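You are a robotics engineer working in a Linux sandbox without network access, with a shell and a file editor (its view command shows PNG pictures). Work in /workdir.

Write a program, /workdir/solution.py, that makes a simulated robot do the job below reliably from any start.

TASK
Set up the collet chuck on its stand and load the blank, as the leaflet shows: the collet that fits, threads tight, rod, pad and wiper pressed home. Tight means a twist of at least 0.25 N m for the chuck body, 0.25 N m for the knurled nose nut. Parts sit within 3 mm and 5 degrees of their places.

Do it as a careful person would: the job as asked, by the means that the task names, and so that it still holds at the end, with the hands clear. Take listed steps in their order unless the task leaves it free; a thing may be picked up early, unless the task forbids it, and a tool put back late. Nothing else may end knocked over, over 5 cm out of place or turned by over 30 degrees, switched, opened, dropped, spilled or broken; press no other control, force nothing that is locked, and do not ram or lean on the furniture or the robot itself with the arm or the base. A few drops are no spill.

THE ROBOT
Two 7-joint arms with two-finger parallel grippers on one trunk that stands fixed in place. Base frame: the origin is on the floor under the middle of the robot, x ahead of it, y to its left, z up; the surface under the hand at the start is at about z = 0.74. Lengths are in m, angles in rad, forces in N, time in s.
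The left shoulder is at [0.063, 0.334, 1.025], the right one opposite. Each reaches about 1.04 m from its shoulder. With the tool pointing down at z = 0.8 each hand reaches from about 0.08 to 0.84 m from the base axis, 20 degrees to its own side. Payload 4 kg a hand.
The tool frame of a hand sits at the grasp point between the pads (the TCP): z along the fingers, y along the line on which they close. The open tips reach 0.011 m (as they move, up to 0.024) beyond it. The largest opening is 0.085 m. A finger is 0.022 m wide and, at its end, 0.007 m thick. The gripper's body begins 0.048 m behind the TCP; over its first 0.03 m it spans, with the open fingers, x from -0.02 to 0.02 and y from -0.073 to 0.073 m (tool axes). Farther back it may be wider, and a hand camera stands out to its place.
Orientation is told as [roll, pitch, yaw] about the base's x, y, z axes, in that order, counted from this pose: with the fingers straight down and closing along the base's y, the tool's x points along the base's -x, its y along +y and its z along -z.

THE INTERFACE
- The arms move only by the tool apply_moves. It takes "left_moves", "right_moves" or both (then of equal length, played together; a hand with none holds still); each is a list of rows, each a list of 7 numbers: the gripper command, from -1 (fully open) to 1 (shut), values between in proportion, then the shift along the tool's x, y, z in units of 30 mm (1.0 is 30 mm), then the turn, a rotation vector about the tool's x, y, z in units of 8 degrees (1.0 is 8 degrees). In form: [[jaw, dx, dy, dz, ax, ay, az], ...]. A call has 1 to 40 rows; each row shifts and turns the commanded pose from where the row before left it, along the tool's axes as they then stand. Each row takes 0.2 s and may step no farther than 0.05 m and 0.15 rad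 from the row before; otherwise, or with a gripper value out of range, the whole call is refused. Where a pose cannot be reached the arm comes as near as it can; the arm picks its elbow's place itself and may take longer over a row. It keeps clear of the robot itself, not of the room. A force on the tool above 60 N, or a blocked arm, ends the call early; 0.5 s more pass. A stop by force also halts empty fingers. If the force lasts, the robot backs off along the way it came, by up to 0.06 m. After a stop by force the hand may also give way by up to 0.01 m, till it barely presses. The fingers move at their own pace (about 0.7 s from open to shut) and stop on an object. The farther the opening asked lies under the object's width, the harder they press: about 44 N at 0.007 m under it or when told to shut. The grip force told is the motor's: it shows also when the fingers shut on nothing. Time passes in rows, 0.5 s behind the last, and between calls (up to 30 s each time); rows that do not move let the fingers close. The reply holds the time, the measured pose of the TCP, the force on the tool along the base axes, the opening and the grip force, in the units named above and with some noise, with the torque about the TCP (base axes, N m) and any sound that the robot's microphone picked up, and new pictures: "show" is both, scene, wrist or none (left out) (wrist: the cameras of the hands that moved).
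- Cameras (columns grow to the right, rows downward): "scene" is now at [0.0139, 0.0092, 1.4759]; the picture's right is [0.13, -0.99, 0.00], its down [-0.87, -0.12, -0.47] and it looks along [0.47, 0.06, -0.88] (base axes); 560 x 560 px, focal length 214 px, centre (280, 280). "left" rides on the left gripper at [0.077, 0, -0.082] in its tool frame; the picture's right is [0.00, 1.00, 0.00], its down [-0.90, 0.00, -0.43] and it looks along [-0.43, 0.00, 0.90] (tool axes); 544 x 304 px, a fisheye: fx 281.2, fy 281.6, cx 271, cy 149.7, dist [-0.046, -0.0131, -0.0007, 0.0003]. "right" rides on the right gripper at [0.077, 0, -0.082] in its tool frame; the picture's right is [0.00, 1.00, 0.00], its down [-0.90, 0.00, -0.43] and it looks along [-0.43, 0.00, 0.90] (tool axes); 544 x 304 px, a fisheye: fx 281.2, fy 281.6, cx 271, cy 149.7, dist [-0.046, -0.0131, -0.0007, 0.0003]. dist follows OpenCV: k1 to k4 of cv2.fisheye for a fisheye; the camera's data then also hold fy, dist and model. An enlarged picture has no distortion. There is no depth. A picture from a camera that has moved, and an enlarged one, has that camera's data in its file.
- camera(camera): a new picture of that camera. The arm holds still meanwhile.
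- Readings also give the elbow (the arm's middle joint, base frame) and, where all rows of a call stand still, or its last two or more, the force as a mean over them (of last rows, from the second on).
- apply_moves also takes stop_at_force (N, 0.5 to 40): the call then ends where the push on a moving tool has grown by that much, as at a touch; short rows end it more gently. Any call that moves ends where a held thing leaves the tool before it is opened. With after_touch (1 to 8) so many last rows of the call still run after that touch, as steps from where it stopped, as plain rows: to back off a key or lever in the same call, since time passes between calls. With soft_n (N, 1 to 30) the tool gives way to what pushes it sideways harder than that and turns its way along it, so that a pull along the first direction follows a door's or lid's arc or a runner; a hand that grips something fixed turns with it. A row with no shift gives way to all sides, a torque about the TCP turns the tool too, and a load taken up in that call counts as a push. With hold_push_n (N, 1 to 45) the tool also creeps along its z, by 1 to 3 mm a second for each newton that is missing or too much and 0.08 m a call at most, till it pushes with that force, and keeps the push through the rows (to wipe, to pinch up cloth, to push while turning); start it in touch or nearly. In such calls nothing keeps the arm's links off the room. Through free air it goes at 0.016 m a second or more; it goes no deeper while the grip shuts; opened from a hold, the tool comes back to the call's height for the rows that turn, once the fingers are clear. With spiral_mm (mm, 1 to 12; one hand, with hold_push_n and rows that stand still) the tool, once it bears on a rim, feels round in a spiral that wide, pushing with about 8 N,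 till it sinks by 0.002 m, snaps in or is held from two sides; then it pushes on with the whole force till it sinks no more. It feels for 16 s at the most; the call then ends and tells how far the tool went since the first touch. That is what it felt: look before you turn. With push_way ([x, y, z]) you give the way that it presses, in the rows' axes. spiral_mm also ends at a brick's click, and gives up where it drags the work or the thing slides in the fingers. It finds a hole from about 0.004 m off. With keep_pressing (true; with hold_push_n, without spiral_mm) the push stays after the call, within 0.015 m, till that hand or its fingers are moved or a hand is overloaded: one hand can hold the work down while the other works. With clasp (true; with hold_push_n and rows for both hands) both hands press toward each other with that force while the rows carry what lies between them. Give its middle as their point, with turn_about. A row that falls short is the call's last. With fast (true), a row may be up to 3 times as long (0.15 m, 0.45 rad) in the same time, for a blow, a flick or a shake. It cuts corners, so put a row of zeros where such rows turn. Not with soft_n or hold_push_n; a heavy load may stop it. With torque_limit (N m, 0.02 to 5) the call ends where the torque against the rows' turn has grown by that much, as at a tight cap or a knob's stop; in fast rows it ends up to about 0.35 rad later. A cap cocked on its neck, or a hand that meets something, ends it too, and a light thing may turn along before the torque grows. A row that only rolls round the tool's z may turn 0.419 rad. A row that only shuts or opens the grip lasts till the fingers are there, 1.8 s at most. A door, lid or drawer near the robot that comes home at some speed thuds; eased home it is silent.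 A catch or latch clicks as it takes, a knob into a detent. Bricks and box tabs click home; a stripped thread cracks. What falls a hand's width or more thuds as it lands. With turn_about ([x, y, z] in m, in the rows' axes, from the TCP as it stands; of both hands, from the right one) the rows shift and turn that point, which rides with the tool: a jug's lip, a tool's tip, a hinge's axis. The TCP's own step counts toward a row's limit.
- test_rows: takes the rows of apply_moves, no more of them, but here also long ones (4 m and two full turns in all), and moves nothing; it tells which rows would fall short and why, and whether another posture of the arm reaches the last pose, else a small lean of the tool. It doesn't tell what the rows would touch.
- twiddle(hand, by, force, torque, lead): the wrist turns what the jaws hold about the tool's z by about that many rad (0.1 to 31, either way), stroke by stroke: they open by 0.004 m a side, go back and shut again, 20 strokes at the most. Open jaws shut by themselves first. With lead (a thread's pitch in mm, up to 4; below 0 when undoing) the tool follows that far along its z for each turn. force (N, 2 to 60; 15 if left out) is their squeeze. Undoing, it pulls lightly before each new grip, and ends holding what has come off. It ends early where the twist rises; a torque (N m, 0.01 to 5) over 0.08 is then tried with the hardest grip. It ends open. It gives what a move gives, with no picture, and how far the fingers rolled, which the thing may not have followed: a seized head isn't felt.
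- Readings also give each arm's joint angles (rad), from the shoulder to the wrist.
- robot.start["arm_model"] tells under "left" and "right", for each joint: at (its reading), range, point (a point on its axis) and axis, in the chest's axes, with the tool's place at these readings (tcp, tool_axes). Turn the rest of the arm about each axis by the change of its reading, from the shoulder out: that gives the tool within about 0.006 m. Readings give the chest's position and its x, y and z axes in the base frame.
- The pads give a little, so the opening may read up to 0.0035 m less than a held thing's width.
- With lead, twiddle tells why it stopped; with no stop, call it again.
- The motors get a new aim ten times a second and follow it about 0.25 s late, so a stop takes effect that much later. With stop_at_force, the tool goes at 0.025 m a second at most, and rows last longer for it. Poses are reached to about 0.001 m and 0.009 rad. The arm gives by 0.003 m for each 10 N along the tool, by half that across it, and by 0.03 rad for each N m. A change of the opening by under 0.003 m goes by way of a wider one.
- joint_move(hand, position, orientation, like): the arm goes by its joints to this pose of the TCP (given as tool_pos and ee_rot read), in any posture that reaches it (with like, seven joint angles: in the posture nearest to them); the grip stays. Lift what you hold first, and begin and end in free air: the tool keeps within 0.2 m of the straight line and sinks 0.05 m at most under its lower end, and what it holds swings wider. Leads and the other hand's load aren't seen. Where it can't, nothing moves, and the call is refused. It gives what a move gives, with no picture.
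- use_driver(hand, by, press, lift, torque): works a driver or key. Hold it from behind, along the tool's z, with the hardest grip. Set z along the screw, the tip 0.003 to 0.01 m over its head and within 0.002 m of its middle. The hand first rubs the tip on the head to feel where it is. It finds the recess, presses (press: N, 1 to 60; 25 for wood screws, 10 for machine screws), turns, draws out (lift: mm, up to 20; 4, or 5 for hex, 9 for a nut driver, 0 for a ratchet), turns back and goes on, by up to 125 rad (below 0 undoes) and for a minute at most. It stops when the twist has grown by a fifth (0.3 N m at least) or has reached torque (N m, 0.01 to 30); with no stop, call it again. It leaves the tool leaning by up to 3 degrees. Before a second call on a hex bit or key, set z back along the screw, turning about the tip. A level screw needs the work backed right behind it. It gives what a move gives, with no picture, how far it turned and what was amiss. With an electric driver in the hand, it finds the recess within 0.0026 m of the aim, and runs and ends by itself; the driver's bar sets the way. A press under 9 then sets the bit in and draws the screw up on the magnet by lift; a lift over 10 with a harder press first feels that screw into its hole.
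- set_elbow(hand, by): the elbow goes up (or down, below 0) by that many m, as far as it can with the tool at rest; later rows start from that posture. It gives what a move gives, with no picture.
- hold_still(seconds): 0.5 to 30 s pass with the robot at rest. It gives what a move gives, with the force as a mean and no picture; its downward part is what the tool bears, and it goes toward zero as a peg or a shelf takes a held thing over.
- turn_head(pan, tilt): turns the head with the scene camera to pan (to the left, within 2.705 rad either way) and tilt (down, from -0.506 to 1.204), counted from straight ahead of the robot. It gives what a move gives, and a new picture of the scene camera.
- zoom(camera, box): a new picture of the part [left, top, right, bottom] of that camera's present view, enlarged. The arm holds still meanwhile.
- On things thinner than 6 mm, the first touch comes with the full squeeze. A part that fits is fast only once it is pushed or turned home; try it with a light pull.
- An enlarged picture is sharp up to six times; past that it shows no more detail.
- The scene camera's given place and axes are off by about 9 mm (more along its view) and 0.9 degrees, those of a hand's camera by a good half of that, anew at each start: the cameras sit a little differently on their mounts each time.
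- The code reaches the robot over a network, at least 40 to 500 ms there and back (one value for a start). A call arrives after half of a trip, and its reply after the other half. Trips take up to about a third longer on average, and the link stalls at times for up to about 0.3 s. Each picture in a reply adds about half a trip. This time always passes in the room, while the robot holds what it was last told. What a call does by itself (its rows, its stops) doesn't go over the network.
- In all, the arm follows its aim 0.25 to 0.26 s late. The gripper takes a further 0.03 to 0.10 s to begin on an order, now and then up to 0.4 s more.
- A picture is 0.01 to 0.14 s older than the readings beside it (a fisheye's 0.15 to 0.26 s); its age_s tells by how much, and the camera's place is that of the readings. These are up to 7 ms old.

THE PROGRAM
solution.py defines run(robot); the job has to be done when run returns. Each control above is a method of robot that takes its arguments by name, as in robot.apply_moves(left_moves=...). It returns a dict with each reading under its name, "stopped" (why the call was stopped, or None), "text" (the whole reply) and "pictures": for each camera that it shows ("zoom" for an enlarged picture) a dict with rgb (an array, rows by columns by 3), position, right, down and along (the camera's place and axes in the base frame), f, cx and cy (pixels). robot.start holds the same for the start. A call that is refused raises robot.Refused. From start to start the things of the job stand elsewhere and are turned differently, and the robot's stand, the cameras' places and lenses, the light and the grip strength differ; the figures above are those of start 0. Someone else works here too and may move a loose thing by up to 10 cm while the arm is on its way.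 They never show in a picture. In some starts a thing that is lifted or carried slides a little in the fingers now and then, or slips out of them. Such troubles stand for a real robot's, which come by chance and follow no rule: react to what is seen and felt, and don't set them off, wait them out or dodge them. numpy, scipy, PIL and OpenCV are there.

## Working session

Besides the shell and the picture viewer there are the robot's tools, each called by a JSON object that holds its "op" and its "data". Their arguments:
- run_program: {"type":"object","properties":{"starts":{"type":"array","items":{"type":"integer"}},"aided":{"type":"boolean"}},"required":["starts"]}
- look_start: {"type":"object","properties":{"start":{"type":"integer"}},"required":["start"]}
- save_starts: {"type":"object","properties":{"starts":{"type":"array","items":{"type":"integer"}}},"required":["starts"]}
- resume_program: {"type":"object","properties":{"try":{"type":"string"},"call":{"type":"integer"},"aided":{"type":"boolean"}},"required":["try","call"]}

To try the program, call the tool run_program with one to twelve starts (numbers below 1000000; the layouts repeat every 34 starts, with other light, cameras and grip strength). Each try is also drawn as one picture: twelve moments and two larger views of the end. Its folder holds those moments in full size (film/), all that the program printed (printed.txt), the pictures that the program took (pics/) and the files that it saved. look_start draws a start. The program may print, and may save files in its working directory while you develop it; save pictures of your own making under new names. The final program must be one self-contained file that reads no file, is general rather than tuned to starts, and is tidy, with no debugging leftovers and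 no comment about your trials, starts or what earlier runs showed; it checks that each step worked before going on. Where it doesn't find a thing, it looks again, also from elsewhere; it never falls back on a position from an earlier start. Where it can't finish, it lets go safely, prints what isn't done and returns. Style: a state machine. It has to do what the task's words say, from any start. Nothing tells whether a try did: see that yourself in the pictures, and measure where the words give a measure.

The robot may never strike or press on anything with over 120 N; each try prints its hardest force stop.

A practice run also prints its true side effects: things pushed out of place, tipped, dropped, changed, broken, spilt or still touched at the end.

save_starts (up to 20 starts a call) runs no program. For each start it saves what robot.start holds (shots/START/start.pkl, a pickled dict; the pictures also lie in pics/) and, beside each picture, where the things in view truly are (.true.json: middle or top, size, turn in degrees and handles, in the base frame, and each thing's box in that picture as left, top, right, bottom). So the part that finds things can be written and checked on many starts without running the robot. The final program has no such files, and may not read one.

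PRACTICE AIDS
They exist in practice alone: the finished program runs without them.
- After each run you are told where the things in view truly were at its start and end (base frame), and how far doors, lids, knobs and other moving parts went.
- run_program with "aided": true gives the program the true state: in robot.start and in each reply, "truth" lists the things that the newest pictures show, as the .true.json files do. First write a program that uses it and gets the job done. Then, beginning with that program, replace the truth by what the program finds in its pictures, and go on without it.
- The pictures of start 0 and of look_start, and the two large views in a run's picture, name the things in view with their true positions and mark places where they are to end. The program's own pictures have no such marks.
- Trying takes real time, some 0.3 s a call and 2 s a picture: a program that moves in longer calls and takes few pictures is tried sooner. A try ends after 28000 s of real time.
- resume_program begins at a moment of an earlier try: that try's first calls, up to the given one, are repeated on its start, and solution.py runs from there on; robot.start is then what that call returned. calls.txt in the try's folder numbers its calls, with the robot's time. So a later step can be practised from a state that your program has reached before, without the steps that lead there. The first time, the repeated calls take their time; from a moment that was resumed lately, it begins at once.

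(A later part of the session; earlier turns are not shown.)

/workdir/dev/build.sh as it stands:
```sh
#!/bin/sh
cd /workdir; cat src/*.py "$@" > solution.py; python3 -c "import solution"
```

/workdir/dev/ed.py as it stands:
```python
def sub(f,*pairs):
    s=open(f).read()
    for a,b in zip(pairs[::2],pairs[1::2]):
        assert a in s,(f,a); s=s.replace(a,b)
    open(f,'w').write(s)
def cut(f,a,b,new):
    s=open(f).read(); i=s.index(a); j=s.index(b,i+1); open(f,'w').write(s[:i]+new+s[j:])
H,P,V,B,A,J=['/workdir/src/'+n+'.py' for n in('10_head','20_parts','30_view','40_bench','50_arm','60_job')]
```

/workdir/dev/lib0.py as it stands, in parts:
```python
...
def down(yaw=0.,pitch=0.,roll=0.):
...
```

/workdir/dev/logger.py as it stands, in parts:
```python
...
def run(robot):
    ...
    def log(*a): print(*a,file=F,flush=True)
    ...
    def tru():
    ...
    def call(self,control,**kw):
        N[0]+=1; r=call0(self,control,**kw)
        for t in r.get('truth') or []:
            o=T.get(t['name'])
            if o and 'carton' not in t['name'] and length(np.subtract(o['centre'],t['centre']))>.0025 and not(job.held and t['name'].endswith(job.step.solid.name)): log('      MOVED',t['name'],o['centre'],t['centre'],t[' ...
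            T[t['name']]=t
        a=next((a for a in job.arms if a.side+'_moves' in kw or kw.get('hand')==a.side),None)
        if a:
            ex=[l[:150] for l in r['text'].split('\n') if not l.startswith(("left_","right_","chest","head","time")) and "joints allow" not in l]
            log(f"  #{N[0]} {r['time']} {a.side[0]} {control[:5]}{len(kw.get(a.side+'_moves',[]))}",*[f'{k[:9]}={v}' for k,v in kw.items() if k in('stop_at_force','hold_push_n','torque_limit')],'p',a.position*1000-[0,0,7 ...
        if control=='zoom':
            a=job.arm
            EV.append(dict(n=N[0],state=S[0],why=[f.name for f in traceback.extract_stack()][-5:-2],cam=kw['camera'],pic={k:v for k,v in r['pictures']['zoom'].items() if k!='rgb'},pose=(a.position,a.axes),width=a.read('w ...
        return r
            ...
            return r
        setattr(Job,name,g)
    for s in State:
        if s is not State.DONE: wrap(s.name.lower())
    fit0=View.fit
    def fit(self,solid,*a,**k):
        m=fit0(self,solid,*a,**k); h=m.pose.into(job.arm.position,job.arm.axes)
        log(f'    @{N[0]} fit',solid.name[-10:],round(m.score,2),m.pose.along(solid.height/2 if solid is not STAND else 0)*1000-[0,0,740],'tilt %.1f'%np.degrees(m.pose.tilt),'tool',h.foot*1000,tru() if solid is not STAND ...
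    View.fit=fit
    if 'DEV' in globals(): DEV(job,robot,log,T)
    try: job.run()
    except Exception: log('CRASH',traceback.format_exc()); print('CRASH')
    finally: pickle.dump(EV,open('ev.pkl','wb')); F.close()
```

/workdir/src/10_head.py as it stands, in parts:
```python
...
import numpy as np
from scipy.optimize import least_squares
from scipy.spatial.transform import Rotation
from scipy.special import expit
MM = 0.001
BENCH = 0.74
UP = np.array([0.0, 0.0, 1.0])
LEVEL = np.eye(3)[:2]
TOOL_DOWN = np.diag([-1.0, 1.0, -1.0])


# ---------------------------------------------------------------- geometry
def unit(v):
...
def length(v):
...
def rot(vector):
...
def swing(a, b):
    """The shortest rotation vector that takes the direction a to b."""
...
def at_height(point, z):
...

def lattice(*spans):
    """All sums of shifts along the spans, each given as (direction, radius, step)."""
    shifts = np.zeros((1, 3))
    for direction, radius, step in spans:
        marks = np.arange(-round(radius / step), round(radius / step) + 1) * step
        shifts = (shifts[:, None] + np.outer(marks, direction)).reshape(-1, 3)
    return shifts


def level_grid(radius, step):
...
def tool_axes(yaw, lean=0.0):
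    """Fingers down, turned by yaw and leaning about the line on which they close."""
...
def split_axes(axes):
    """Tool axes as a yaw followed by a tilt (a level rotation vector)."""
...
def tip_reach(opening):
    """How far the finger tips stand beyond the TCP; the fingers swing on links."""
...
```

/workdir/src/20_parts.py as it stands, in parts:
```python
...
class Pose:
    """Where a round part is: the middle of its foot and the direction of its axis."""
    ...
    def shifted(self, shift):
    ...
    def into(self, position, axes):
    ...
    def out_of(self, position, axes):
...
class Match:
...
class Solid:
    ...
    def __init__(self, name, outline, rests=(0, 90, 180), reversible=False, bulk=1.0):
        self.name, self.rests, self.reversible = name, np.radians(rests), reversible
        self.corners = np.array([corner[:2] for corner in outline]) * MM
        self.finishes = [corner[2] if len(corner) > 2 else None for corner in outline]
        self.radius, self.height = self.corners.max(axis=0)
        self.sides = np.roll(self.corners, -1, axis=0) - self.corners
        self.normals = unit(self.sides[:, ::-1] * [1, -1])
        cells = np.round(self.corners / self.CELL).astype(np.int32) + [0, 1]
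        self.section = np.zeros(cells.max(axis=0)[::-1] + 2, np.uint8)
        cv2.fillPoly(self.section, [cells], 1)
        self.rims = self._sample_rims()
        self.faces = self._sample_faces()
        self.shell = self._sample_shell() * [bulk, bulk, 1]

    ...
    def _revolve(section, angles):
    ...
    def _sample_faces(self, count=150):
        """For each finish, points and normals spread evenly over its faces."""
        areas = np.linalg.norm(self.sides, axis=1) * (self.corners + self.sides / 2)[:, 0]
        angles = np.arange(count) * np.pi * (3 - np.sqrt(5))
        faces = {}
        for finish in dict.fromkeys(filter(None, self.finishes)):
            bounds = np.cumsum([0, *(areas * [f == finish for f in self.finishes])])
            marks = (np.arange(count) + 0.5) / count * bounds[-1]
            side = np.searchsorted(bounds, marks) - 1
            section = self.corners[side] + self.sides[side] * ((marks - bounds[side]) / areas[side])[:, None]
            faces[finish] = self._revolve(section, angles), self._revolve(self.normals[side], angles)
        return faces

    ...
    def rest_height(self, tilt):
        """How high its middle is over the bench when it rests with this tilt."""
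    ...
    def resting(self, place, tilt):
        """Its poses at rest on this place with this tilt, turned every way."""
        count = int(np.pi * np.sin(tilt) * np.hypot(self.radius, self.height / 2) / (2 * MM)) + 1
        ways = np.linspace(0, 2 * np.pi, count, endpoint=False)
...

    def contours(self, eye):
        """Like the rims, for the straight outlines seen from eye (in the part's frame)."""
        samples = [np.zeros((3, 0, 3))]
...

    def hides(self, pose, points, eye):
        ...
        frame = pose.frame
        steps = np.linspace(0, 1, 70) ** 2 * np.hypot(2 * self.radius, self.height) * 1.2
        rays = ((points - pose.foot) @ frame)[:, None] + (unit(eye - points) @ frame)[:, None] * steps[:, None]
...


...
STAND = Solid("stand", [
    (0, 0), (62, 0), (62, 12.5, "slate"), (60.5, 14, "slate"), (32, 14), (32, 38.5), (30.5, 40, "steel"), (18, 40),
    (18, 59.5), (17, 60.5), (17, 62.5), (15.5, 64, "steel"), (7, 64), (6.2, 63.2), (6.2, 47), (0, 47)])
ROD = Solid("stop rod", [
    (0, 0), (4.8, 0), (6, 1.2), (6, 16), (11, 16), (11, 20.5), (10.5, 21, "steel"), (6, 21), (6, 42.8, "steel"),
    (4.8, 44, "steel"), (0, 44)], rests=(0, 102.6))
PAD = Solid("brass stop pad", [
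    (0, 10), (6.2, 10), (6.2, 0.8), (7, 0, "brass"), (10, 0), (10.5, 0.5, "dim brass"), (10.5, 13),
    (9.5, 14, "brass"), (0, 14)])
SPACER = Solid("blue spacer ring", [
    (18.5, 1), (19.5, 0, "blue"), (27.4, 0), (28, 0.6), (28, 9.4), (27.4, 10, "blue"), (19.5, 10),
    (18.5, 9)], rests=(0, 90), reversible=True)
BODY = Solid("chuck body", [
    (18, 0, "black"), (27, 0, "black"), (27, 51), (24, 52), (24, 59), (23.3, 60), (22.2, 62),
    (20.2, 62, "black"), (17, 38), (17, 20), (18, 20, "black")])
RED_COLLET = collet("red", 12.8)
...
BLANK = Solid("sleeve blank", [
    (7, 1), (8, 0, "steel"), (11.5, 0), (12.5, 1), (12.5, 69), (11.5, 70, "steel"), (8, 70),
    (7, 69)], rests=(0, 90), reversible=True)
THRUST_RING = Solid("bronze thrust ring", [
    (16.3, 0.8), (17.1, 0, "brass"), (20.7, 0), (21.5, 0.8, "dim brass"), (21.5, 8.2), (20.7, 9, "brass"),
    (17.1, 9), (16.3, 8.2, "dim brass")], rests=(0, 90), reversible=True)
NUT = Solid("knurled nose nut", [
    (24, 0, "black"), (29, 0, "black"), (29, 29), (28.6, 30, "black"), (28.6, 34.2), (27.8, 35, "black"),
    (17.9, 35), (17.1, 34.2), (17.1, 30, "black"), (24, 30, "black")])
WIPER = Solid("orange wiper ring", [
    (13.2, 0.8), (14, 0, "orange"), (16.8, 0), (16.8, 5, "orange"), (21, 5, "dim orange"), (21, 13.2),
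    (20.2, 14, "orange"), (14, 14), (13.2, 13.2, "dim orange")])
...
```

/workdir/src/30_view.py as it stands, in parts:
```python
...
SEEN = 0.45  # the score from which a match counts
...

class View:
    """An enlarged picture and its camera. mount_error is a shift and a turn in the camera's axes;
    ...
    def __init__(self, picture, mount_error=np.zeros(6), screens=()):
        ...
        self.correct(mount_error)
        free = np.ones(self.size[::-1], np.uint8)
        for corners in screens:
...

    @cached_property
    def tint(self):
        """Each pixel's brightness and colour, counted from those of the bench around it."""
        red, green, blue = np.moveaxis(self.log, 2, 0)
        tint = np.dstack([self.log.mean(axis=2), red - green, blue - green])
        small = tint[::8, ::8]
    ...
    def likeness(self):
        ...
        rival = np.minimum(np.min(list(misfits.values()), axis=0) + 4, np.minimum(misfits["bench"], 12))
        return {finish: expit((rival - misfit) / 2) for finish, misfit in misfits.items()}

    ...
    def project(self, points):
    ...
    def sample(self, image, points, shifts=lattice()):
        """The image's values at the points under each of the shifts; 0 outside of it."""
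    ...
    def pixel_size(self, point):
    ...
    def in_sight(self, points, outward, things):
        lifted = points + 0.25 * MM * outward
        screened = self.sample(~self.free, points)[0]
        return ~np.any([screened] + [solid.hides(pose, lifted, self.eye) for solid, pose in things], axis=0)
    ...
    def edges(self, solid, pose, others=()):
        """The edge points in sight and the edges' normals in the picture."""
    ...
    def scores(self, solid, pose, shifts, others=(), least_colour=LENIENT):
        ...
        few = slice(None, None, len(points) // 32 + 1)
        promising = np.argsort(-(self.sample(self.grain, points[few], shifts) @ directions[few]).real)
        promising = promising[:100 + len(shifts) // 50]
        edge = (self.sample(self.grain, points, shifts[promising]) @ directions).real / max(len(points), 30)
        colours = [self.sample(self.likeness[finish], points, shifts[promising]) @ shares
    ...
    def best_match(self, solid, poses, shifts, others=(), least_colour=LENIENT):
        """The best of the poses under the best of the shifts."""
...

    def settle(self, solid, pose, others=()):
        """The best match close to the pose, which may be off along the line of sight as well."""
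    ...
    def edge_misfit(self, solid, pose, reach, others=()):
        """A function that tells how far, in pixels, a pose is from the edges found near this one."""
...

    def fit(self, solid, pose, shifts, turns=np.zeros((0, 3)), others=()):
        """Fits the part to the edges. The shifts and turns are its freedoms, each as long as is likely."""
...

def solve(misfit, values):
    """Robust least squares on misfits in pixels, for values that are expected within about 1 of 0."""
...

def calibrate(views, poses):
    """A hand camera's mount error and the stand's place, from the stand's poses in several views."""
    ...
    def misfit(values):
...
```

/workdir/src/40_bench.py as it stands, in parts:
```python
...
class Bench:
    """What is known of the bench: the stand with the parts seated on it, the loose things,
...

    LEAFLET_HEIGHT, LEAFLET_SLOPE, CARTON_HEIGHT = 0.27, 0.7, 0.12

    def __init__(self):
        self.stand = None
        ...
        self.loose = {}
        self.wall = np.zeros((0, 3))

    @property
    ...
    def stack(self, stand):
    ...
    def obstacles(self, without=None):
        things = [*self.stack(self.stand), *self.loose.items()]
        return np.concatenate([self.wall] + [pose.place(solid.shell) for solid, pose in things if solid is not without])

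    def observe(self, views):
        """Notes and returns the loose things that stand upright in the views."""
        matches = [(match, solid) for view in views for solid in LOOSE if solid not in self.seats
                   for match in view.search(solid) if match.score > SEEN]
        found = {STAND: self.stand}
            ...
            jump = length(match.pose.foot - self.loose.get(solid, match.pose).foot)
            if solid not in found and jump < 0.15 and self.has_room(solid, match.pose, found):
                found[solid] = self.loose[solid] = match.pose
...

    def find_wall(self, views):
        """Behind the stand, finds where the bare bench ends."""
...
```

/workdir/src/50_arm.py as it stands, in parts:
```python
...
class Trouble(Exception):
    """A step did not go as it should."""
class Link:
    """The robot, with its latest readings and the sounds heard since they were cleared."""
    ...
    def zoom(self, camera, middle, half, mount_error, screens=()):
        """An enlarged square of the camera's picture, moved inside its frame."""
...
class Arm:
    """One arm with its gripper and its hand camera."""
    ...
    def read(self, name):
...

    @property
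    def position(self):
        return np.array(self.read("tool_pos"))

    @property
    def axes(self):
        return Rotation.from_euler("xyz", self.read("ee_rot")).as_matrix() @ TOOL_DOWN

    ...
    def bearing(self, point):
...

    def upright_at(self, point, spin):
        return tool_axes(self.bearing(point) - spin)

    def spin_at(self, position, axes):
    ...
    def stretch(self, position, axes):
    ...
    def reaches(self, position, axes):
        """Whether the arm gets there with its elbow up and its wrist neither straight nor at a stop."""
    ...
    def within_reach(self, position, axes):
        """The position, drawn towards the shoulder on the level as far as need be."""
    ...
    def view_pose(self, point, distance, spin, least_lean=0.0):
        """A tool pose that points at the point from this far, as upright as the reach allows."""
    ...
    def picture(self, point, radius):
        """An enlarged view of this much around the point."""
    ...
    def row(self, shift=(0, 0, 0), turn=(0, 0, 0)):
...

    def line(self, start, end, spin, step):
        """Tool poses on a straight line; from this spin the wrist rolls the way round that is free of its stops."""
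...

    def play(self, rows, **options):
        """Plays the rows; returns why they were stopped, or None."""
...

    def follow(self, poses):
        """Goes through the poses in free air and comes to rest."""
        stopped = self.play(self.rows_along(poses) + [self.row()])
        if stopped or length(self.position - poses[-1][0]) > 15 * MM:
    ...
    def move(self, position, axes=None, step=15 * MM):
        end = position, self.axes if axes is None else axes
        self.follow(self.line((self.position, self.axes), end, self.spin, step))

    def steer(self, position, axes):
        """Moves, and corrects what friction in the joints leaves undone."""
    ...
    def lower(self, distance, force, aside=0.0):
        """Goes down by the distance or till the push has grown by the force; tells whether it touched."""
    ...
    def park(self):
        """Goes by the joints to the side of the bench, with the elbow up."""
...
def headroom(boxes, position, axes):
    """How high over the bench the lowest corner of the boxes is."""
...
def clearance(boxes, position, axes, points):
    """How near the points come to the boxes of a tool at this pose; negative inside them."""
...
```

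View /workdir/pics/m1.png

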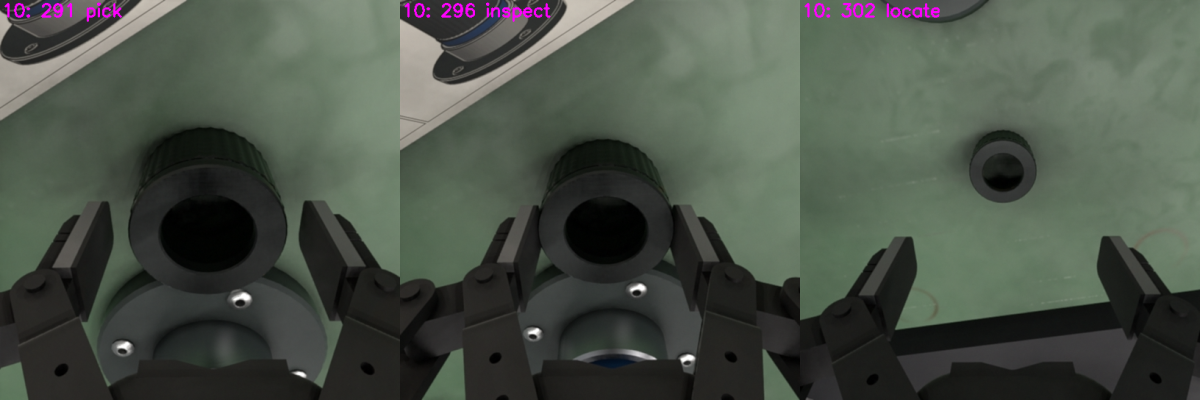

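```bash
cd /workdir && cp -r src src_v1 && cat > /tmp/e1.py <<'E'
exec(open('dev/ed.py').read())
sub(H,'''from scipy.optimize import least_squares
''','''from scipy.ndimage import maximum_filter1d
from scipy.optimize import least_squares
from scipy.spatial import KDTree
''',
'''def lattice(*spans):''','''def apart(a, b):
    """The distance of two points on the level."""
    return length((a - b)[:2])


def lattice(*spans):''')
sub(P,'''        self.sides = np.roll''','''        self.extent = np.hypot(self.radius, self.height / 2)
        self.sides = np.roll''',
'np.sin(tilt) * np.hypot(self.radius, self.height / 2) / (2 * MM)','np.sin(tilt) * self.extent / (2 * MM)',
'np.hypot(2 * self.radius, self.height) * 1.2','2.4 * self.extent',
'''    def contours(self, eye):''','''    def tumbled(self, middle):
        """Its poses around this middle, with the axis pointing every way."""
        count = int(4 * np.pi * (self.extent / (5 * MM)) ** 2) + 60
        rises = np.linspace(1, -1, count)
        axes = self._revolve(np.transpose([np.sqrt(1 - rises ** 2), rises]), np.arange(count) * GOLDEN_ANGLE)
        return [Pose(middle - axis * self.height / 2, axis) for axis in axes if axis[2] >= 0 or not self.reversible]

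    def reversed(self, pose):
        return Pose(pose.along(self.height), -pose.axis)

    def righted(self, pose):
        """The measured pose, with the upper end as the top where both are alike, and plumb where it nearly is."""
        if self.reversible and pose.axis[2] < 0:
            pose = self.reversed(pose)
        turn = swing(pose.axis, UP * np.copysign(1, pose.axis[2]))
        return pose.turned(turn, self.middle(pose)) if length(turn) < 0.05 else pose

    def contours(self, eye):''',
'np.arange(count) * np.pi * (3 - np.sqrt(5))','np.arange(count) * GOLDEN_ANGLE')
sub(H,'TOOL_DOWN = np.diag([-1.0, 1.0, -1.0])\n','TOOL_DOWN = np.diag([-1.0, 1.0, -1.0])\nGOLDEN_ANGLE = np.pi * (3 - np.sqrt(5))\n')

cut(V,'        free = np.ones(self.size[::-1], np.uint8)','    @cached_property\n    def tint','''        self.rgb = picture["rgb"]
        self.screened = self.silhouette(screens)
        self.grain = self._edge_field() * ~self.screened

    def correct(self, mount_error):
        self.eye = self.given_eye + self.given_axes @ mount_error[:3]
        self.axes = self.given_axes @ rot(mount_error[3:])

    def silhouette(self, bodies):
        """The pixels on and next to the bodies, each given by points around it."""
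        covered = np.zeros(self.size[::-1], np.uint8)
        for points in bodies:
            points = points[(points - self.eye) @ self.axes[:, 2] > 5 * MM]
            if len(points):
                cv2.fillConvexPoly(covered, cv2.convexHull(np.int32(self.project(points))), 1)
        return cv2.dilate(covered, np.ones((9, 9))) > 0

    def disregard(self, bodies):
        self.grain[self.silhouette(bodies)] = 0

    def _log(self):
        return cv2.GaussianBlur(np.log(np.float32(self.rgb) + 20), (0, 0), 1.0)

    def _edge_field(self):
        """The edge direction at each pixel as a doubled angle, of length 1 where the edge is clear."""
        dx, dy = gradients(self._log())
        xx, yy, xy = (dx * dx).sum(2), (dy * dy).sum(2), (dx * dy).sum(2)
        noise = max(0.015 ** 2, 5 * float(np.percentile(xx + yy, 35)))
        return np.complex64((xx - yy + 2j * xy) / (xx + yy + noise))

    @cached_property
    def slopes(self):
        return gradients(cv2.GaussianBlur(np.float32(self.rgb), (0, 0), 1.0))

''')
sub(V,'''        red, green, blue = np.moveaxis(self.log, 2, 0)
        tint = np.dstack([self.log.mean(axis=2), red - green, blue - green])''','''        red, green, blue = cv2.split(self._log())
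        tint = np.dstack([(red + green + blue) / 3, red - green, blue - green])''',
'{finish: expit((rival - misfit) / 2) for','{finish: np.float16(expit((rival - misfit) / 2)) for',
'self.sample(~self.free, points)','self.sample(self.screened, points)',
'''        promising = np.argsort(-(self.sample(self.grain, points[few], shifts) @ directions[few]).real)
        promising = promising[:100 + len(shifts) // 50]
''','''        rough = np.concatenate([(self.sample(self.grain, points[few], batch) @ directions[few]).real
                                for batch in np.array_split(shifts, len(shifts) // 2000 + 1)])
        promising = np.argsort(-rough)[:100 + len(shifts) // 50]
''',
'''class View:''','''def gradients(image):
    return [cv2.Scharr(image, -1, *order) / 32 for order in ((1, 0), (0, 1))]


class View:''',
'''    def settle(self, solid''','''    def hunt(self, solid, low, high, radius=35 * MM):
        """The best few matches of the part, turned any way, with its middle near the plumb line from low to high."""
        middle, span = (low + high) / 2, np.hypot(radius, length(high - low) / 2)
        step = 2 * self.pixel_size(middle)
        shifts = lattice((self.axes[:, 0], span, step), (self.axes[:, 1], span, step),
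                         (unit(middle - self.eye), span, 12 * MM))
        shifts = shifts[(np.hypot(*shifts.T[:2]) < radius) & (np.abs(shifts[:, 2]) < length(high - low) / 2)]
        best = []
        for match in sorted((self.best_match(solid, [pose], shifts, (), 0.3) for pose in solid.tumbled(middle)),
                            reverse=True):
            if len(best) < 6 and all(length(match.pose.foot - other.pose.foot) > 20 * MM
                                     or match.pose.axis @ other.pose.axis < 0.9 for other in best):
                best.append(match)
        return best

    def settle(self, solid''')
cut(V,'    def fit(self, solid','def solve','''    def fit(self, solid, pose, shifts, turns=np.zeros((0, 3)), others=(), more_views=()):
        """Fits the part to the edges. The shifts and turns are its freedoms, each as long as is likely."""
        def posed(values):
            turned = pose.turned(values[len(shifts):] @ turns, solid.middle(pose))
            return turned.shifted(values[:len(shifts)] @ shifts)

        views, values = (self, *more_views), np.zeros(len(shifts) + len(turns))
        for reach in (5, 3, 2):
            misfits = [view.edge_misfit(solid, posed(values), reach, others) for view in views]
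            values = solve(lambda trial: np.concatenate([misfit(posed(trial)) for misfit in misfits]), values)
        return min(view.best_match(solid, [posed(values)], lattice(), others) for view in views)


''')
sub(V,'''def calibrate(views, poses):''','''def triangulate(solid, wide_views, close_views, low, high, others):
    """The match of the part, turned any way, that best agrees with the views from two sides."""
    freedoms = 5 * MM * np.eye(3), 0.2 * np.eye(3)
    matches = []
    for first, second in (wide_views, wide_views[::-1]):
        for match in first.hunt(solid, low, high):
            pose = first.fit(solid, match.pose, *freedoms, others).pose
            depths = lattice((unit(solid.middle(pose) - first.eye), 25 * MM, MM))
            pose = second.best_match(solid, [pose], depths, others).pose
            matches.append(first.fit(solid, pose, *freedoms, others, [second]))
    return max(close_views[0].fit(solid, match.pose, *freedoms, others, close_views[1:])
               for match in sorted(matches)[-5:])


def calibrate(views, poses):''')

sub(B,'''        self.wall = np.zeros((0, 3))
''','''        self.lost = None  # a part that may be anywhere, even on top of the stack
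        self.wall = np.zeros((0, 3))
''','''        things = [*self.stack(self.stand), *self.loose.items()]
''','''        things = [*self.stack(self.stand), *self.loose.items()]
        if self.lost:
            things.append((self.lost, Pose.upright(self.stand.foot, self.top)))
''','if solid not in self.seats\n','if solid not in (*self.seats, self.lost)\n')
cut(B,'            if solid not in found and jump','    def find_wall','''            if solid not in found and jump < 0.15 and all(
                    apart(match.pose.foot, pose.foot) > 0.9 * (solid.radius + other.radius)
                    for other, pose in found.items()):
                found[solid] = self.loose[solid] = match.pose
        return found

    def sightings(self, views, count):
        """The likeliest places of the lost part in the views, leaving aside what the known things explain."""
        self.observe(views)
        bodies = [pose.place(solid.shell) for solid, pose in (*self.stack(self.stand), *self.loose.items())]
        bodies[0] = self.stand.place(STAND.shell[np.hypot(*STAND.shell.T[:2]) < self.COLUMN_RADIUS])
        matches = []
        for view in views:
            view.disregard(bodies)
            matches += [match for tilt in self.lost.rests for match in view.search(self.lost, tilt, 0.2)]
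        places = []
        for match in sorted(matches, reverse=True):
            place = self.lost.middle(match.pose)
            if match.score > SEEN / 2 and all(apart(place, other) > 25 * MM for other in places):
                places.append(place)
        return places[:count]

    def detours(self, line, width):
        """The line of points bent in many ways; first those that pass the things on the bench by this width."""
        things = KDTree(self.obstacles()[:, :2])
        aside = np.cross(UP, line[-1] - line[0])
        phase = np.linspace(0, np.pi, len(line))[:, None]

        def cost(way):
            crowding = expit((width - things.query(way[1:, :2], distance_upper_bound=3 * width)[0]) / (8 * MM))
            return np.linalg.norm(np.diff(way[:, :2], axis=0), axis=1) @ (1 + 6 * crowding)

        return sorted((line + aside * (bow * np.sin(phase) + wave * np.sin(2 * phase))
                       for bow, wave in product(np.linspace(-0.4, 0.4, 17), np.linspace(-0.2, 0.2, 9))), key=cost)

''')
sub(B,'''CARTON_HEIGHT = 0.27, 0.7, 0.12
''','''CARTON_HEIGHT = 0.27, 0.7, 0.12
    COLUMN_RADIUS = 33 * MM
''')

cut(A,'    def line(self','    def play(','''    def line(self, position, axes, step):
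        """Tool poses on the straight line to this one; the wrist rolls the way round that is free of its stops."""
        start, (yaw, tilt), (end_yaw, end_tilt) = self.position, split_axes(self.axes), split_axes(axes)
        turn = self.bearing(position) - self.spin_at(position, axes) - self.bearing(start) + self.spin
        if np.cos(end_yaw - yaw) > 0.998:
            turn = np.sin(end_yaw - yaw)
        count = int(max(length(position - start) / step, (abs(turn) + length(end_tilt - tilt)) / 0.145)) + 1
        return [(start + share * (position - start),
                 rot(tilt + share * (end_tilt - tilt)) @ tool_axes(yaw + share * turn))
                for share in np.linspace(0, 1, count + 1)]

    def rows_along(self, poses, step):
        rows = []
        for (start, axes), (end, end_axes) in zip(poses, poses[1:]):
            count = int(length(end - start) / step) + 1
            turn = Rotation.from_matrix(axes.T @ end_axes).as_rotvec() / count
            rows += [self.row((end - start) @ axes @ rot(i * turn) / count, turn) for i in range(count)]
        return rows

''')
sub(A,'def follow(self, poses):','def follow(self, poses, step):','self.rows_along(poses) +','self.rows_along(poses, step) +',
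'''        end = position, self.axes if axes is None else axes
        self.follow(self.line((self.position, self.axes), end, self.spin, step))''','''        self.follow(self.line(position, self.axes if axes is None else axes, step), step)''',
'''    @property
    def spin(self):''','''    @property
    def push(self):
        """The force with which the tool bears down."""
        return self.read("contact_force")[2]

    @property
    def spin(self):''',
'''    def upright_at(self, point, spin):
        return tool_axes(self.bearing(point) - spin)''','''    def upright_at(self, point, spin):
        return tool_axes(self.bearing(point) - np.clip(spin, 0.8, 5.5))''')
s=open(A).read().rstrip()+'''


def least_height(boxes, place, axes, points, margin):
    """The lowest TCP over this place from which the boxes stay clear of the bench and of the points by the margin."""
    position = at_height(place, BENCH)
    rise = margin - headroom(boxes, position, axes)
    local = (points[np.hypot(*(points - position).T[:2]) < 0.17 + 0.4 * length(axes[:2, 2])] - position) @ axes
    upward = np.where(np.abs(axes[2]) < 1e-6, 1e-6, axes[2])
    for box, side in product(boxes, (-1, 1)):
        faces = (box + [-margin, margin]).T * [1, side, 1]
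        crossings = (local - faces[:, None]) / upward
        enters, leaves = crossings.min(axis=0).max(axis=1), crossings.max(axis=0).min(axis=1)
        rise = leaves[leaves > enters].max(initial=rise)
    return BENCH + rise


'''
open(A,'w').write(s)
E
python3 /tmp/e1.py && cat > src/60_job.py <<'E'
# ---------------------------------------------------------------- the leaflet

@dataclass(frozen=True)
class Step:
    """One picture of the leaflet."""
    solid: Solid
    seat: float  # the height of the part's foot over the bench when it is home
    width: float  # the diameter by which it is gripped
    tips: float  # how far short of its foot the finger tips end
    inverted_tips: float = 2 * MM  # and how far short of its top, when it is upside down
    pressed: bool = False
    pitch: float = 0.0  # of its thread

    THREAD_TURNS = 3

    def has_landed(self, pose):
        """Whether the part is down as far as it goes without being turned or pressed."""
        landing = self.seat + self.THREAD_TURNS * self.pitch + 3 * MM * self.pressed
        return pose.foot[2] - BENCH < landing + 2 * MM

    def grips(self, pose):
        """The tool axes that hold the part across its diameter, and by its ends where it lies on its side."""
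        if abs(pose.axis[2]) > 0.6:
            frame, yaws = rot(swing(UP, pose.axis * np.sign(pose.axis[2]))), np.radians(np.arange(0, 360, 10))
        else:
            frame, yaws = np.eye(3), np.arctan2(pose.axis[1], pose.axis[0]) + np.arange(4) * np.pi / 2
        return [frame @ tool_axes(yaw, lean) for yaw, lean in product(yaws, np.arange(-10, 11) * 0.1)]

    def grip_width(self, held):
        return self.solid.height if by_the_ends(held) else self.width

    def grip_position(self, pose, axes):
        """Where a tool with these axes has the part's axis cross the leading corner of its pads, above the bench."""
        across, _, along = axes.T
        held = pose.into(pose.foot, axes)
        if by_the_ends(held):
            end, onward = self.solid.middle(pose) + (self.solid.radius - 2 * MM) * along, along
        elif along @ pose.axis < 0.3:
            end, onward = pose.along(self.tips), -pose.axis
        else:
            end, onward = pose.along(self.solid.height - self.inverted_tips), pose.axis
        sine, cosine = across @ onward, along @ onward
        tip = end - 7 * MM * sine / max(cosine, abs(sine)) * across + 5 * MM * abs(sine) * along
        tip -= ((tip - end) @ onward + Arm.FINGER_HALF_WIDTH * abs(sine)) * onward
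        sunk = max(0, BENCH + 1.5 * MM + Arm.FINGER_HALF_WIDTH * abs(across[2]) - tip[2])
        return tip + sunk * UP + min(sunk, 3 * MM) * at_height(onward, 0) - tip_reach(self.grip_width(held)) * along

    def laying(self, held):
        """The most upright way to lay down the part so held: its tilt, the tool's lean and the TCP's place."""
        slant = np.arctan2(held.axis[0], -held.axis[2])
        ways = [(tilt, slant - np.copysign(tilt, slant)) for tilt in self.solid.rests]
        for tilt, lean in [(self.solid.rests[1], 0.0)] if by_the_ends(held) else ways:
            axes = tool_axes(0, lean)
            position = (BENCH + self.solid.rest_height(tilt)) * UP - axes @ self.solid.middle(held)
            if abs(lean) < 1.1 and headroom(Arm.hull(self.width)[2:], position, axes) > 8 * MM:
                return tilt, lean, position
        return None


def by_the_ends(held):
    """Whether a part with this pose in the tool's frame has its axis on the line on which the fingers close."""
    return abs(held.axis[1]) > 0.5


STEPS = (
    Step(ROD, 48 * MM, 12 * MM, 24.5 * MM, pressed=True),
    Step(PAD, 82 * MM, 21 * MM, 2.5 * MM, pressed=True),
    Step(SPACER, 40 * MM, 56 * MM, 2 * MM),
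    Step(BODY, 50 * MM, 54 * MM, 22 * MM, 22 * MM, pitch=3.5 * MM),
    Step(RED_COLLET, 88 * MM, 43 * MM, 26 * MM, 4 * MM),
    Step(BLANK, 96 * MM, 25 * MM, 40 * MM, pressed=True),
    Step(THRUST_RING, 124 * MM, 43 * MM, 2 * MM),
    Step(NUT, 103.5 * MM, 58 * MM, 8 * MM, 6 * MM, pitch=1.5 * MM),
    Step(WIPER, 133.5 * MM, 42 * MM, 7 * MM, pressed=True),
)


# ---------------------------------------------------------------- the job

@dataclass(order=True)
class Grasp:
    cost: float
    arm: Arm = field(compare=False)
    part: Pose = field(compare=False)
    axes: np.ndarray = field(compare=False)
    width: float = field(compare=False)


class State(Enum):
    SURVEY = auto()
    CALIBRATE = auto()
    NEXT_STEP = auto()
    LOCATE = auto()
    SEARCH = auto()
    PICK = auto()
    INSPECT = auto()
    SET_DOWN = auto()
    ALIGN = auto()
    INSERT = auto()
    PRESS = auto()
    SCREW = auto()
    VERIFY = auto()
    RECOVER = auto()
    WITHDRAW = auto()
    DONE = auto()


class Job:
    """The state machine. Each state is the method of the same name, and returns the next state."""

    MOST_TROUBLES, MOST_STATES = 8, 80  # for one step
    RISE = 50 * MM  # this far above a grip, the finger tips are clear of the part
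    PLAY = 16 * MM  # how much wider than a part the fingers open
    MARGIN = 20 * MM  # how far a travelling hand and its load stay from everything
    TIGHT = 0.5  # N m, twice what is asked

    def __init__(self, robot):
        self.link = Link(robot)
        self.arms = [Arm(self.link, side) for side in ("left", "right")]
        self.arm = self.arms[0]
        self.bench = Bench()
        self.scene_axes, self.scene_error = np.eye(3), np.zeros(6)
        self.step = None
        self.held = None  # the pose of the part in the tool's frame
        self.last_seen = None  # where the part was when it was last seen or felt
        self.aim = None  # the stand's axis, as seen past the part in the hand
        self.fastened = False
        self.states = self.troubles = self.troubles_with_grip = 0

    def run(self):
        state = State.SURVEY
        while state is not State.DONE:
            self.states += 1
            if self.states > self.MOST_STATES or self.troubles > self.MOST_TROUBLES:
                state = State.WITHDRAW
            try:
                state = getattr(self, state.name.lower())()
            except Trouble as trouble:
                print(f"{state.name}: {trouble}")
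                self.troubles += 1
                state = State.DONE if state is State.WITHDRAW else State.RECOVER
        missing = [step.solid.name for step in STEPS if step.solid not in self.bench.seats]
        print(f"Not done: {', '.join(missing)}." if missing else "The chuck is set up and the blank is loaded.")

    # States

    def survey(self):
        """Finds the stand, the loose things and the wall with the head camera."""
        for arm in self.arms:
            arm.park()
        views = self.scene_views(pan=0.15 * (-1) ** self.troubles * min(self.troubles, 2))
        stand = max((match for view in views for match in view.search(STAND)), default=None)
        if not stand or stand.score < SEEN:
            raise Trouble("the stand is not in sight")
        self.bench.stand = stand.pose
        self.bench.observe(views)
        self.bench.find_wall(views)
        self.scene_axes = views[0].axes
        return State.CALIBRATE

    def calibrate(self):
        """Shows the stand to each hand camera from several sides, which tells how the camera is mounted."""
        middle = self.bench.stand.along(40 * MM)
        for arm in sorted(self.arms, key=lambda arm: -length(middle - arm.shoulder)):
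            self.use(arm)
            views, poses = [], []
            mirrored = arm.spin > np.pi
            for spin, distance, lean in ((0.8, 0.18, 0), (1.2, 0.11, 0.3), (2.4, 0.1, 0), (3.9, 0.1, 0)):
                self.travel(*arm.view_pose(middle, distance, 2 * np.pi - spin if mirrored else spin, lean))
                view = arm.picture(middle, 0.085)
                match = max(view.search(STAND), default=None)
                if match:
                    match = view.fit(STAND, view.settle(STAND, match.pose).pose, 6 * MM * np.eye(3), 0.01 * LEVEL)
                if not match or match.score < SEEN:
                    raise Trouble(f"the {arm.side} camera does not show the stand")
                views.append(view)
                poses.append(match.pose)
                middle = at_height(match.pose.foot, middle[2])
            arm.mount_error, arm.stand = calibrate(views, poses)
        shift = self.arm.stand.foot - self.bench.stand.foot
        self.scene_error[:3] += shift @ self.scene_axes
        self.bench.shift(shift)
        return State.NEXT_STEP

    def next_step(self):
        self.step = next((step for step in STEPS if step.solid not in self.bench.seats), None)
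        self.states = self.troubles = 0
        self.fastened = False
        return State.LOCATE if self.step else State.WITHDRAW

    def locate(self):
        """Looks from above at the part, where it should stand, and at its neighbours."""
        solid = self.step.solid
        self.last_seen = solid.middle(self.bench.loose.get(solid, self.bench.stand))
        if solid not in self.bench.loose or self.bench.loose[solid].tilt > 0.1:
            return State.SEARCH
        grasp = self.plan_grasp()
        self.use(grasp.arm)
        view = self.look_at(self.last_seen, self.arm.spin_at(self.last_seen, grasp.axes), 0.15, 0.2)
        return State.PICK if solid in self.bench.observe([view]) else State.SEARCH

    def search(self):
        """Examines one likely place after another till the part is found, however it lies."""
        solid, visited = self.step.solid, []
        self.bench.loose.pop(solid, None)
        self.bench.lost = solid
        for place in self.leads():
            if all(apart(place, other) > 20 * MM for other in visited):
                visited.append(place)
                match = self.examine(place)
                if match.score > SEEN:
                    pose = self.bench.loose[solid] = solid.righted(match.pose)
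                    self.bench.lost, self.last_seen = None, solid.middle(pose)
                    return State.VERIFY if self.engaged(pose) else State.PICK
        print(f"SEARCH: the {solid.name} is not to be found")
        return State.WITHDRAW

    def pick(self):
        """Grasps the part, looking again from just above it and before the fingers shut."""
        step, grasp = self.step, self.plan_grasp()
        self.use(grasp.arm)
        arm, pose, axes = self.arm, grasp.part, grasp.axes
        arm.opening = min(grasp.width + self.PLAY, Arm.MAX_OPENING)
        self.travel(step.grip_position(pose, axes) + self.RISE * UP, axes)
        for rise, go in ((10 * MM, arm.move), (0, arm.steer)):
            seen = self.look_again(pose)
            pose, axes = seen, rot(swing(pose.axis, seen.axis)) @ axes
            go(step.grip_position(pose, axes) + rise * UP, axes)
        arm.grip(0)
        if abs(arm.read("width") - grasp.width + MM) > 3.5 * MM:
            raise Trouble(f"the fingers did not close on the {step.solid.name}")
        self.held = pose.into(arm.position, arm.axes)
        self.fastened, self.troubles_with_grip = False, 0
        del self.bench.loose[step.solid]
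        return State.INSPECT

    def inspect(self):
        """Lifts the part and sees whether this hand can put it on as it holds it."""
        step = self.step
        self.lift_clear()
        self.look_at_held()
        slid = self.held.foot[2] - step.tips - tip_reach(step.width)
        secure = -2 * MM < slid < 0.4 * (step.solid.height - step.tips)
        return State.ALIGN if secure and self.held_straight() and self.assembles(self.arm) else State.SET_DOWN

    def set_down(self):
        """Puts the part on a free spot, as upright as may be, where a hand can take it anew."""
        self.lift_clear()
        position, axes = self.plan_spot()
        self.carry(position + 14 * MM * UP, axes)
        self.arm.lower(26 * MM, 4)
        self.bench.loose[self.step.solid] = self.held.out_of(position, axes)
        self.let_go()
        return State.LOCATE

    def align(self):
        """Carries the part over the stack and centres it there by sight."""
        arm, top = self.arm, self.bench.top
        upright = arm.upright_at(arm.stand.foot, arm.spin)
        self.carry(*self.tool_for(Pose.upright(arm.stand.foot, top + self.MARGIN), upright))
        self.look_at_held()
        if not self.held_straight():
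            raise Trouble(f"the {self.step.solid.name} has turned in the fingers")
        self.aim = self.look_at_stand().foot
        arm.steer(*self.tool_for(Pose.upright(self.aim, top + 3 * MM), upright))
        return State.INSERT

    def insert(self):
        """Lowers the part along the stand's axis till it has landed, feeling round where it catches on an edge."""
        arm, step = self.arm, self.step
        self.link.sounds = ""
        for force, feel_round in ((7, False), (10, False), (10, True), (10, True)):
            if feel_round:
                arm.play([arm.row()] * 3, hold_push_n=10, spiral_mm=3)
            self.lower_held(force)
            if not step.has_landed(self.held_pose()):
                self.look_at_held()
            if step.has_landed(self.held_pose()):
                break
        else:
            raise Trouble(f"the {step.solid.name} does not go down")
        self.bench.loose[step.solid] = Pose(at_height(self.aim, self.held_pose().foot[2]), UP)
        if step.pitch:
            return State.SCREW
        if step.pressed and "snap" not in self.link.sounds:
            arm.lower(16 * MM, 18)
        self.fastened = "snap" in self.link.sounds
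        self.let_go()
        return State.VERIFY

    def press(self):
        """Presses on the part's top face with the finger tips, astride of the blank where that stands out."""
        arm, step = self.arm, self.step
        arm.opening = 2 * BLANK.radius + 5 * MM if BLANK in self.bench.seats else 0
        face = BENCH + step.seat + step.solid.height + tip_reach(arm.opening)
        upright = arm.upright_at(arm.stand.foot, arm.spin)
        self.travel(at_height(arm.stand.foot, face + 35 * MM), upright)
        arm.steer(at_height(arm.stand.foot, face + 23 * MM), upright)
        self.fastened = arm.lower(60 * MM, 25) and abs(arm.position[2] - face) < 3 * MM
        arm.move(arm.position + 30 * MM * UP)
        return State.VERIFY

    def screw(self):
        """Turns the part down its thread till two strokes in a row end at the tightening torque."""
        arm, step = self.arm, self.step
        upright = arm.upright_at(arm.stand.foot, arm.spin)
        grip = step.grip_position(self.bench.loose[step.solid], upright)
        self.held, arm.opening = None, step.width + self.PLAY
        if length(arm.position - grip) > 5 * MM:
            arm.grip(arm.opening)
            self.travel(grip + self.RISE * UP, upright)
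            arm.steer(grip, upright)
        stops = 0
        for _ in range(Step.THREAD_TURNS + 4):
            reply = self.link.call("twiddle", hand=arm.side, by=2 * np.pi, force=30, torque=self.TIGHT,
                                   lead=step.pitch / MM)
            stops = stops + 1 if "torque asked" in (reply["stopped"] or "") else 0
            self.fastened = stops == 2
            if self.fastened:
                break
        self.let_go()
        return State.VERIFY

    def verify(self):
        """Sees whether the part is home."""
        step = self.step
        match = self.look_at_stack()
        if match.score < SEEN or not self.engaged(match.pose):
            raise Trouble(f"the {step.solid.name} does not sit on the stand")
        self.bench.loose[step.solid] = Pose(at_height(self.arm.stand.foot, match.pose.foot[2]), UP)
        if (step.pitch or step.pressed) and not (self.fastened and match.pose.foot[2] < BENCH + step.seat + 2 * MM):
            return State.SCREW if step.pitch else State.PRESS
        del self.bench.loose[step.solid]
        self.bench.seats[step.solid] = step.seat
        return State.NEXT_STEP

    def recover(self):
        """Takes up the step again from how things now are."""
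        if not self.step:
            return State.SURVEY
        if self.gripping():
            self.troubles_with_grip += 1
            return State.INSPECT if self.troubles_with_grip == 1 else State.SET_DOWN
        if self.held:
            self.last_seen = self.step.solid.middle(self.held_pose())
        self.let_go()
        return State.SEARCH

    def withdraw(self):
        """Sets down what is held, and takes the hand away."""
        if self.gripping():
            self.set_down()
        self.held = None
        if self.bench.stand:
            self.rest()
        return State.DONE

    # Looking

    def scene_views(self, pan=0.0):
        """Enlarged views from the head that cover the bench within the arms' reach."""
        whole = View(self.link.call("turn_head", pan=pan, tilt=0.9)["pictures"]["scene"])
        points = np.array([(x, y, BENCH) for x in (0.48, 0.8) for y in (-0.48, -0.16, 0.16, 0.48)])
        return [self.link.zoom("scene", pixel, 0.2 * whole.focal / depth, self.scene_error)
                for pixel, depth in zip(whole.project(points), (points - whole.eye) @ whole.axes[:, 2])]

    def look_at(self, point, spin, distance, radius):
        """A view of this much around the point, from this distance or as near as there is room."""
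        self.arm.opening = Arm.MAX_OPENING
        obstacles, hull = self.bench.obstacles(), self.hull()
        for farther in np.arange(0, 0.2, 0.02):
            pose = self.arm.view_pose(point, distance + farther, spin)
            if clearance(hull, *pose, obstacles) > self.MARGIN:
                break
        self.travel(*pose)
        return self.arm.picture(point, radius)

    def leads(self):
        """Places where the lost part may be: near where it last was, on the stack, and then all over the bench."""
        def sightings_around(place, spin, count):
            self.use_nearer(place)
            return self.bench.sightings([self.look_at(at_height(place, BENCH), spin, 0.18, 0.2)], count)

        stand = self.arm.stand.foot
        if apart(self.last_seen, stand) < 30 * MM:
            yield stand
        yield from sightings_around(self.last_seen, self.arm.spin, 2)
        if apart(self.last_seen, stand) < 0.15:
            yield stand
        self.rest()
        yield from self.bench.sightings(self.scene_views(), 3)
        grid = lattice((LEVEL[0], 0.2, 0.2), (LEVEL[1], 0.48, 0.24)) + [0.55, 0, 0]
        for number, place in enumerate(sorted(grid, key=lambda place: apart(place, self.last_seen))):
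            yield from sightings_around(place, (2.0, 4.3)[number % 2], 1)

    def examine(self, place):
        """The best match of the part near this place, from two sides."""
        solid = self.step.solid
        self.use_nearer(place)
        arm, low, high = self.arm, 0.0, 15 * MM
        if apart(place, arm.stand.foot) < 10 * MM:
            low, high = self.step.seat - 20 * MM, self.bench.top
        low, high = at_height(place, BENCH + low), at_height(place, BENCH + high + solid.extent)
        middle, first = (low + high) / 2, np.clip(arm.spin, 1.0, 5.3)
        wide_views, close_views = [], []
        for spin in (first, first + np.copysign(1.8, np.pi - first)):
            wide_views.append(self.look_at(middle, spin, 0.1, 0.15))
            close_views.append(arm.picture(middle, solid.extent + 45 * MM))
        return triangulate(solid, wide_views, close_views, low, high, self.bench.stack(arm.stand))

    def look_again(self, pose):
        """The loose part's pose, from a close view of where it was last seen."""
        solid, others = self.step.solid, self.bench.stack(self.arm.stand)
        view = self.arm.picture(solid.middle(pose), solid.extent + 25 * MM)
        match = view.best_match(solid, [pose], level_grid(6 * MM, 0.4 * MM), others)
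        match = view.fit(solid, match.pose, np.diag([3, 3, 0.5]) * MM, np.array([0.1 * UP]), others)
        if match.score < SEEN:
            raise Trouble(f"the {solid.name} is not where it was")
        self.bench.loose[solid], self.last_seen = match.pose, solid.middle(match.pose)
        return match.pose

    def look_at_held(self):
        """Measures how the part sits between the fingers: as it did, or slid, or swung."""
        arm, solid, others = self.arm, self.step.solid, self.bench.stack(self.arm.stand)
        across, closing, along = arm.axes.T
        last = self.held_pose()
        view = arm.picture(solid.middle(last), solid.extent + 25 * MM)
        if not self.gripping():
            raise Trouble(f"the {solid.name} has left the fingers")
        pinch = arm.position + (tip_reach(arm.read("width")) - 5 * MM) * along
        slides = lattice((across, 7 * MM, 0.6 * MM), (closing, 2.5 * MM, 0.5 * MM), (along, 20 * MM, MM))
        guesses = (([0], lattice((across, 1.2 * MM, 0.4 * MM), (closing, 4 * MM, 0.4 * MM)), 0.0),
                   ([0], slides + 9 * MM * along, 0.0),
                   (np.arange(-6, 7) * 0.08, slides + 9 * MM * along, 0.05))
        best = Match(0.0, last)
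        for angles, shifts, swinging in guesses:
            match = view.best_match(solid, [last.turned(closing * angle, pinch) for angle in angles], shifts, others)
            match = view.fit(solid, match.pose, np.array([across, closing, 2 * along]) * MM,
                             np.array([swinging * closing]), others)
            if match.score > best.score + 0.03:
                best = match
        if best.score < 0.8 * SEEN:
            raise Trouble(f"the {solid.name} does not show between the fingers")
        self.held, self.last_seen = best.pose.into(arm.position, arm.axes), solid.middle(best.pose)

    def look_at_stand(self):
        """The stand's pose, seen past the part in the hand."""
        arm = self.arm
        view = arm.picture(arm.stand.along(30 * MM), 0.08)
        others = self.bench.stack(arm.stand)[1:] + [(self.step.solid, self.held_pose())]
        match = view.fit(STAND, arm.stand, np.eye(3) * MM, others=others)
        return match.pose if match.score > SEEN else arm.stand

    def look_at_stack(self):
        """The best match of the part on the stand's axis."""
        arm, step = self.arm, self.step
        home = Pose.upright(arm.stand.foot, step.seat)
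        top = max(self.bench.top, step.seat + step.solid.height)
        arm.opening = Arm.MAX_OPENING
        self.travel(*arm.view_pose(arm.stand.along(top), 45 * MM, arm.spin))
        view = arm.picture(step.solid.middle(home), step.solid.extent + 25 * MM)
        others = self.bench.stack(arm.stand)
        shifts = lattice((UP, 14 * MM, 0.7 * MM), *((way, 1.5 * MM, 0.5 * MM) for way in LEVEL)) + 10 * MM * UP
        match = view.best_match(step.solid, [home], shifts, others)
        return view.fit(step.solid, match.pose, np.diag([0.5, 0.5, 2]) * MM, 0.01 * LEVEL, others)

    # Judging and planning

    def gripping(self):
        return bool(self.held) and self.arm.read("width") > 0.6 * self.step.grip_width(self.held)

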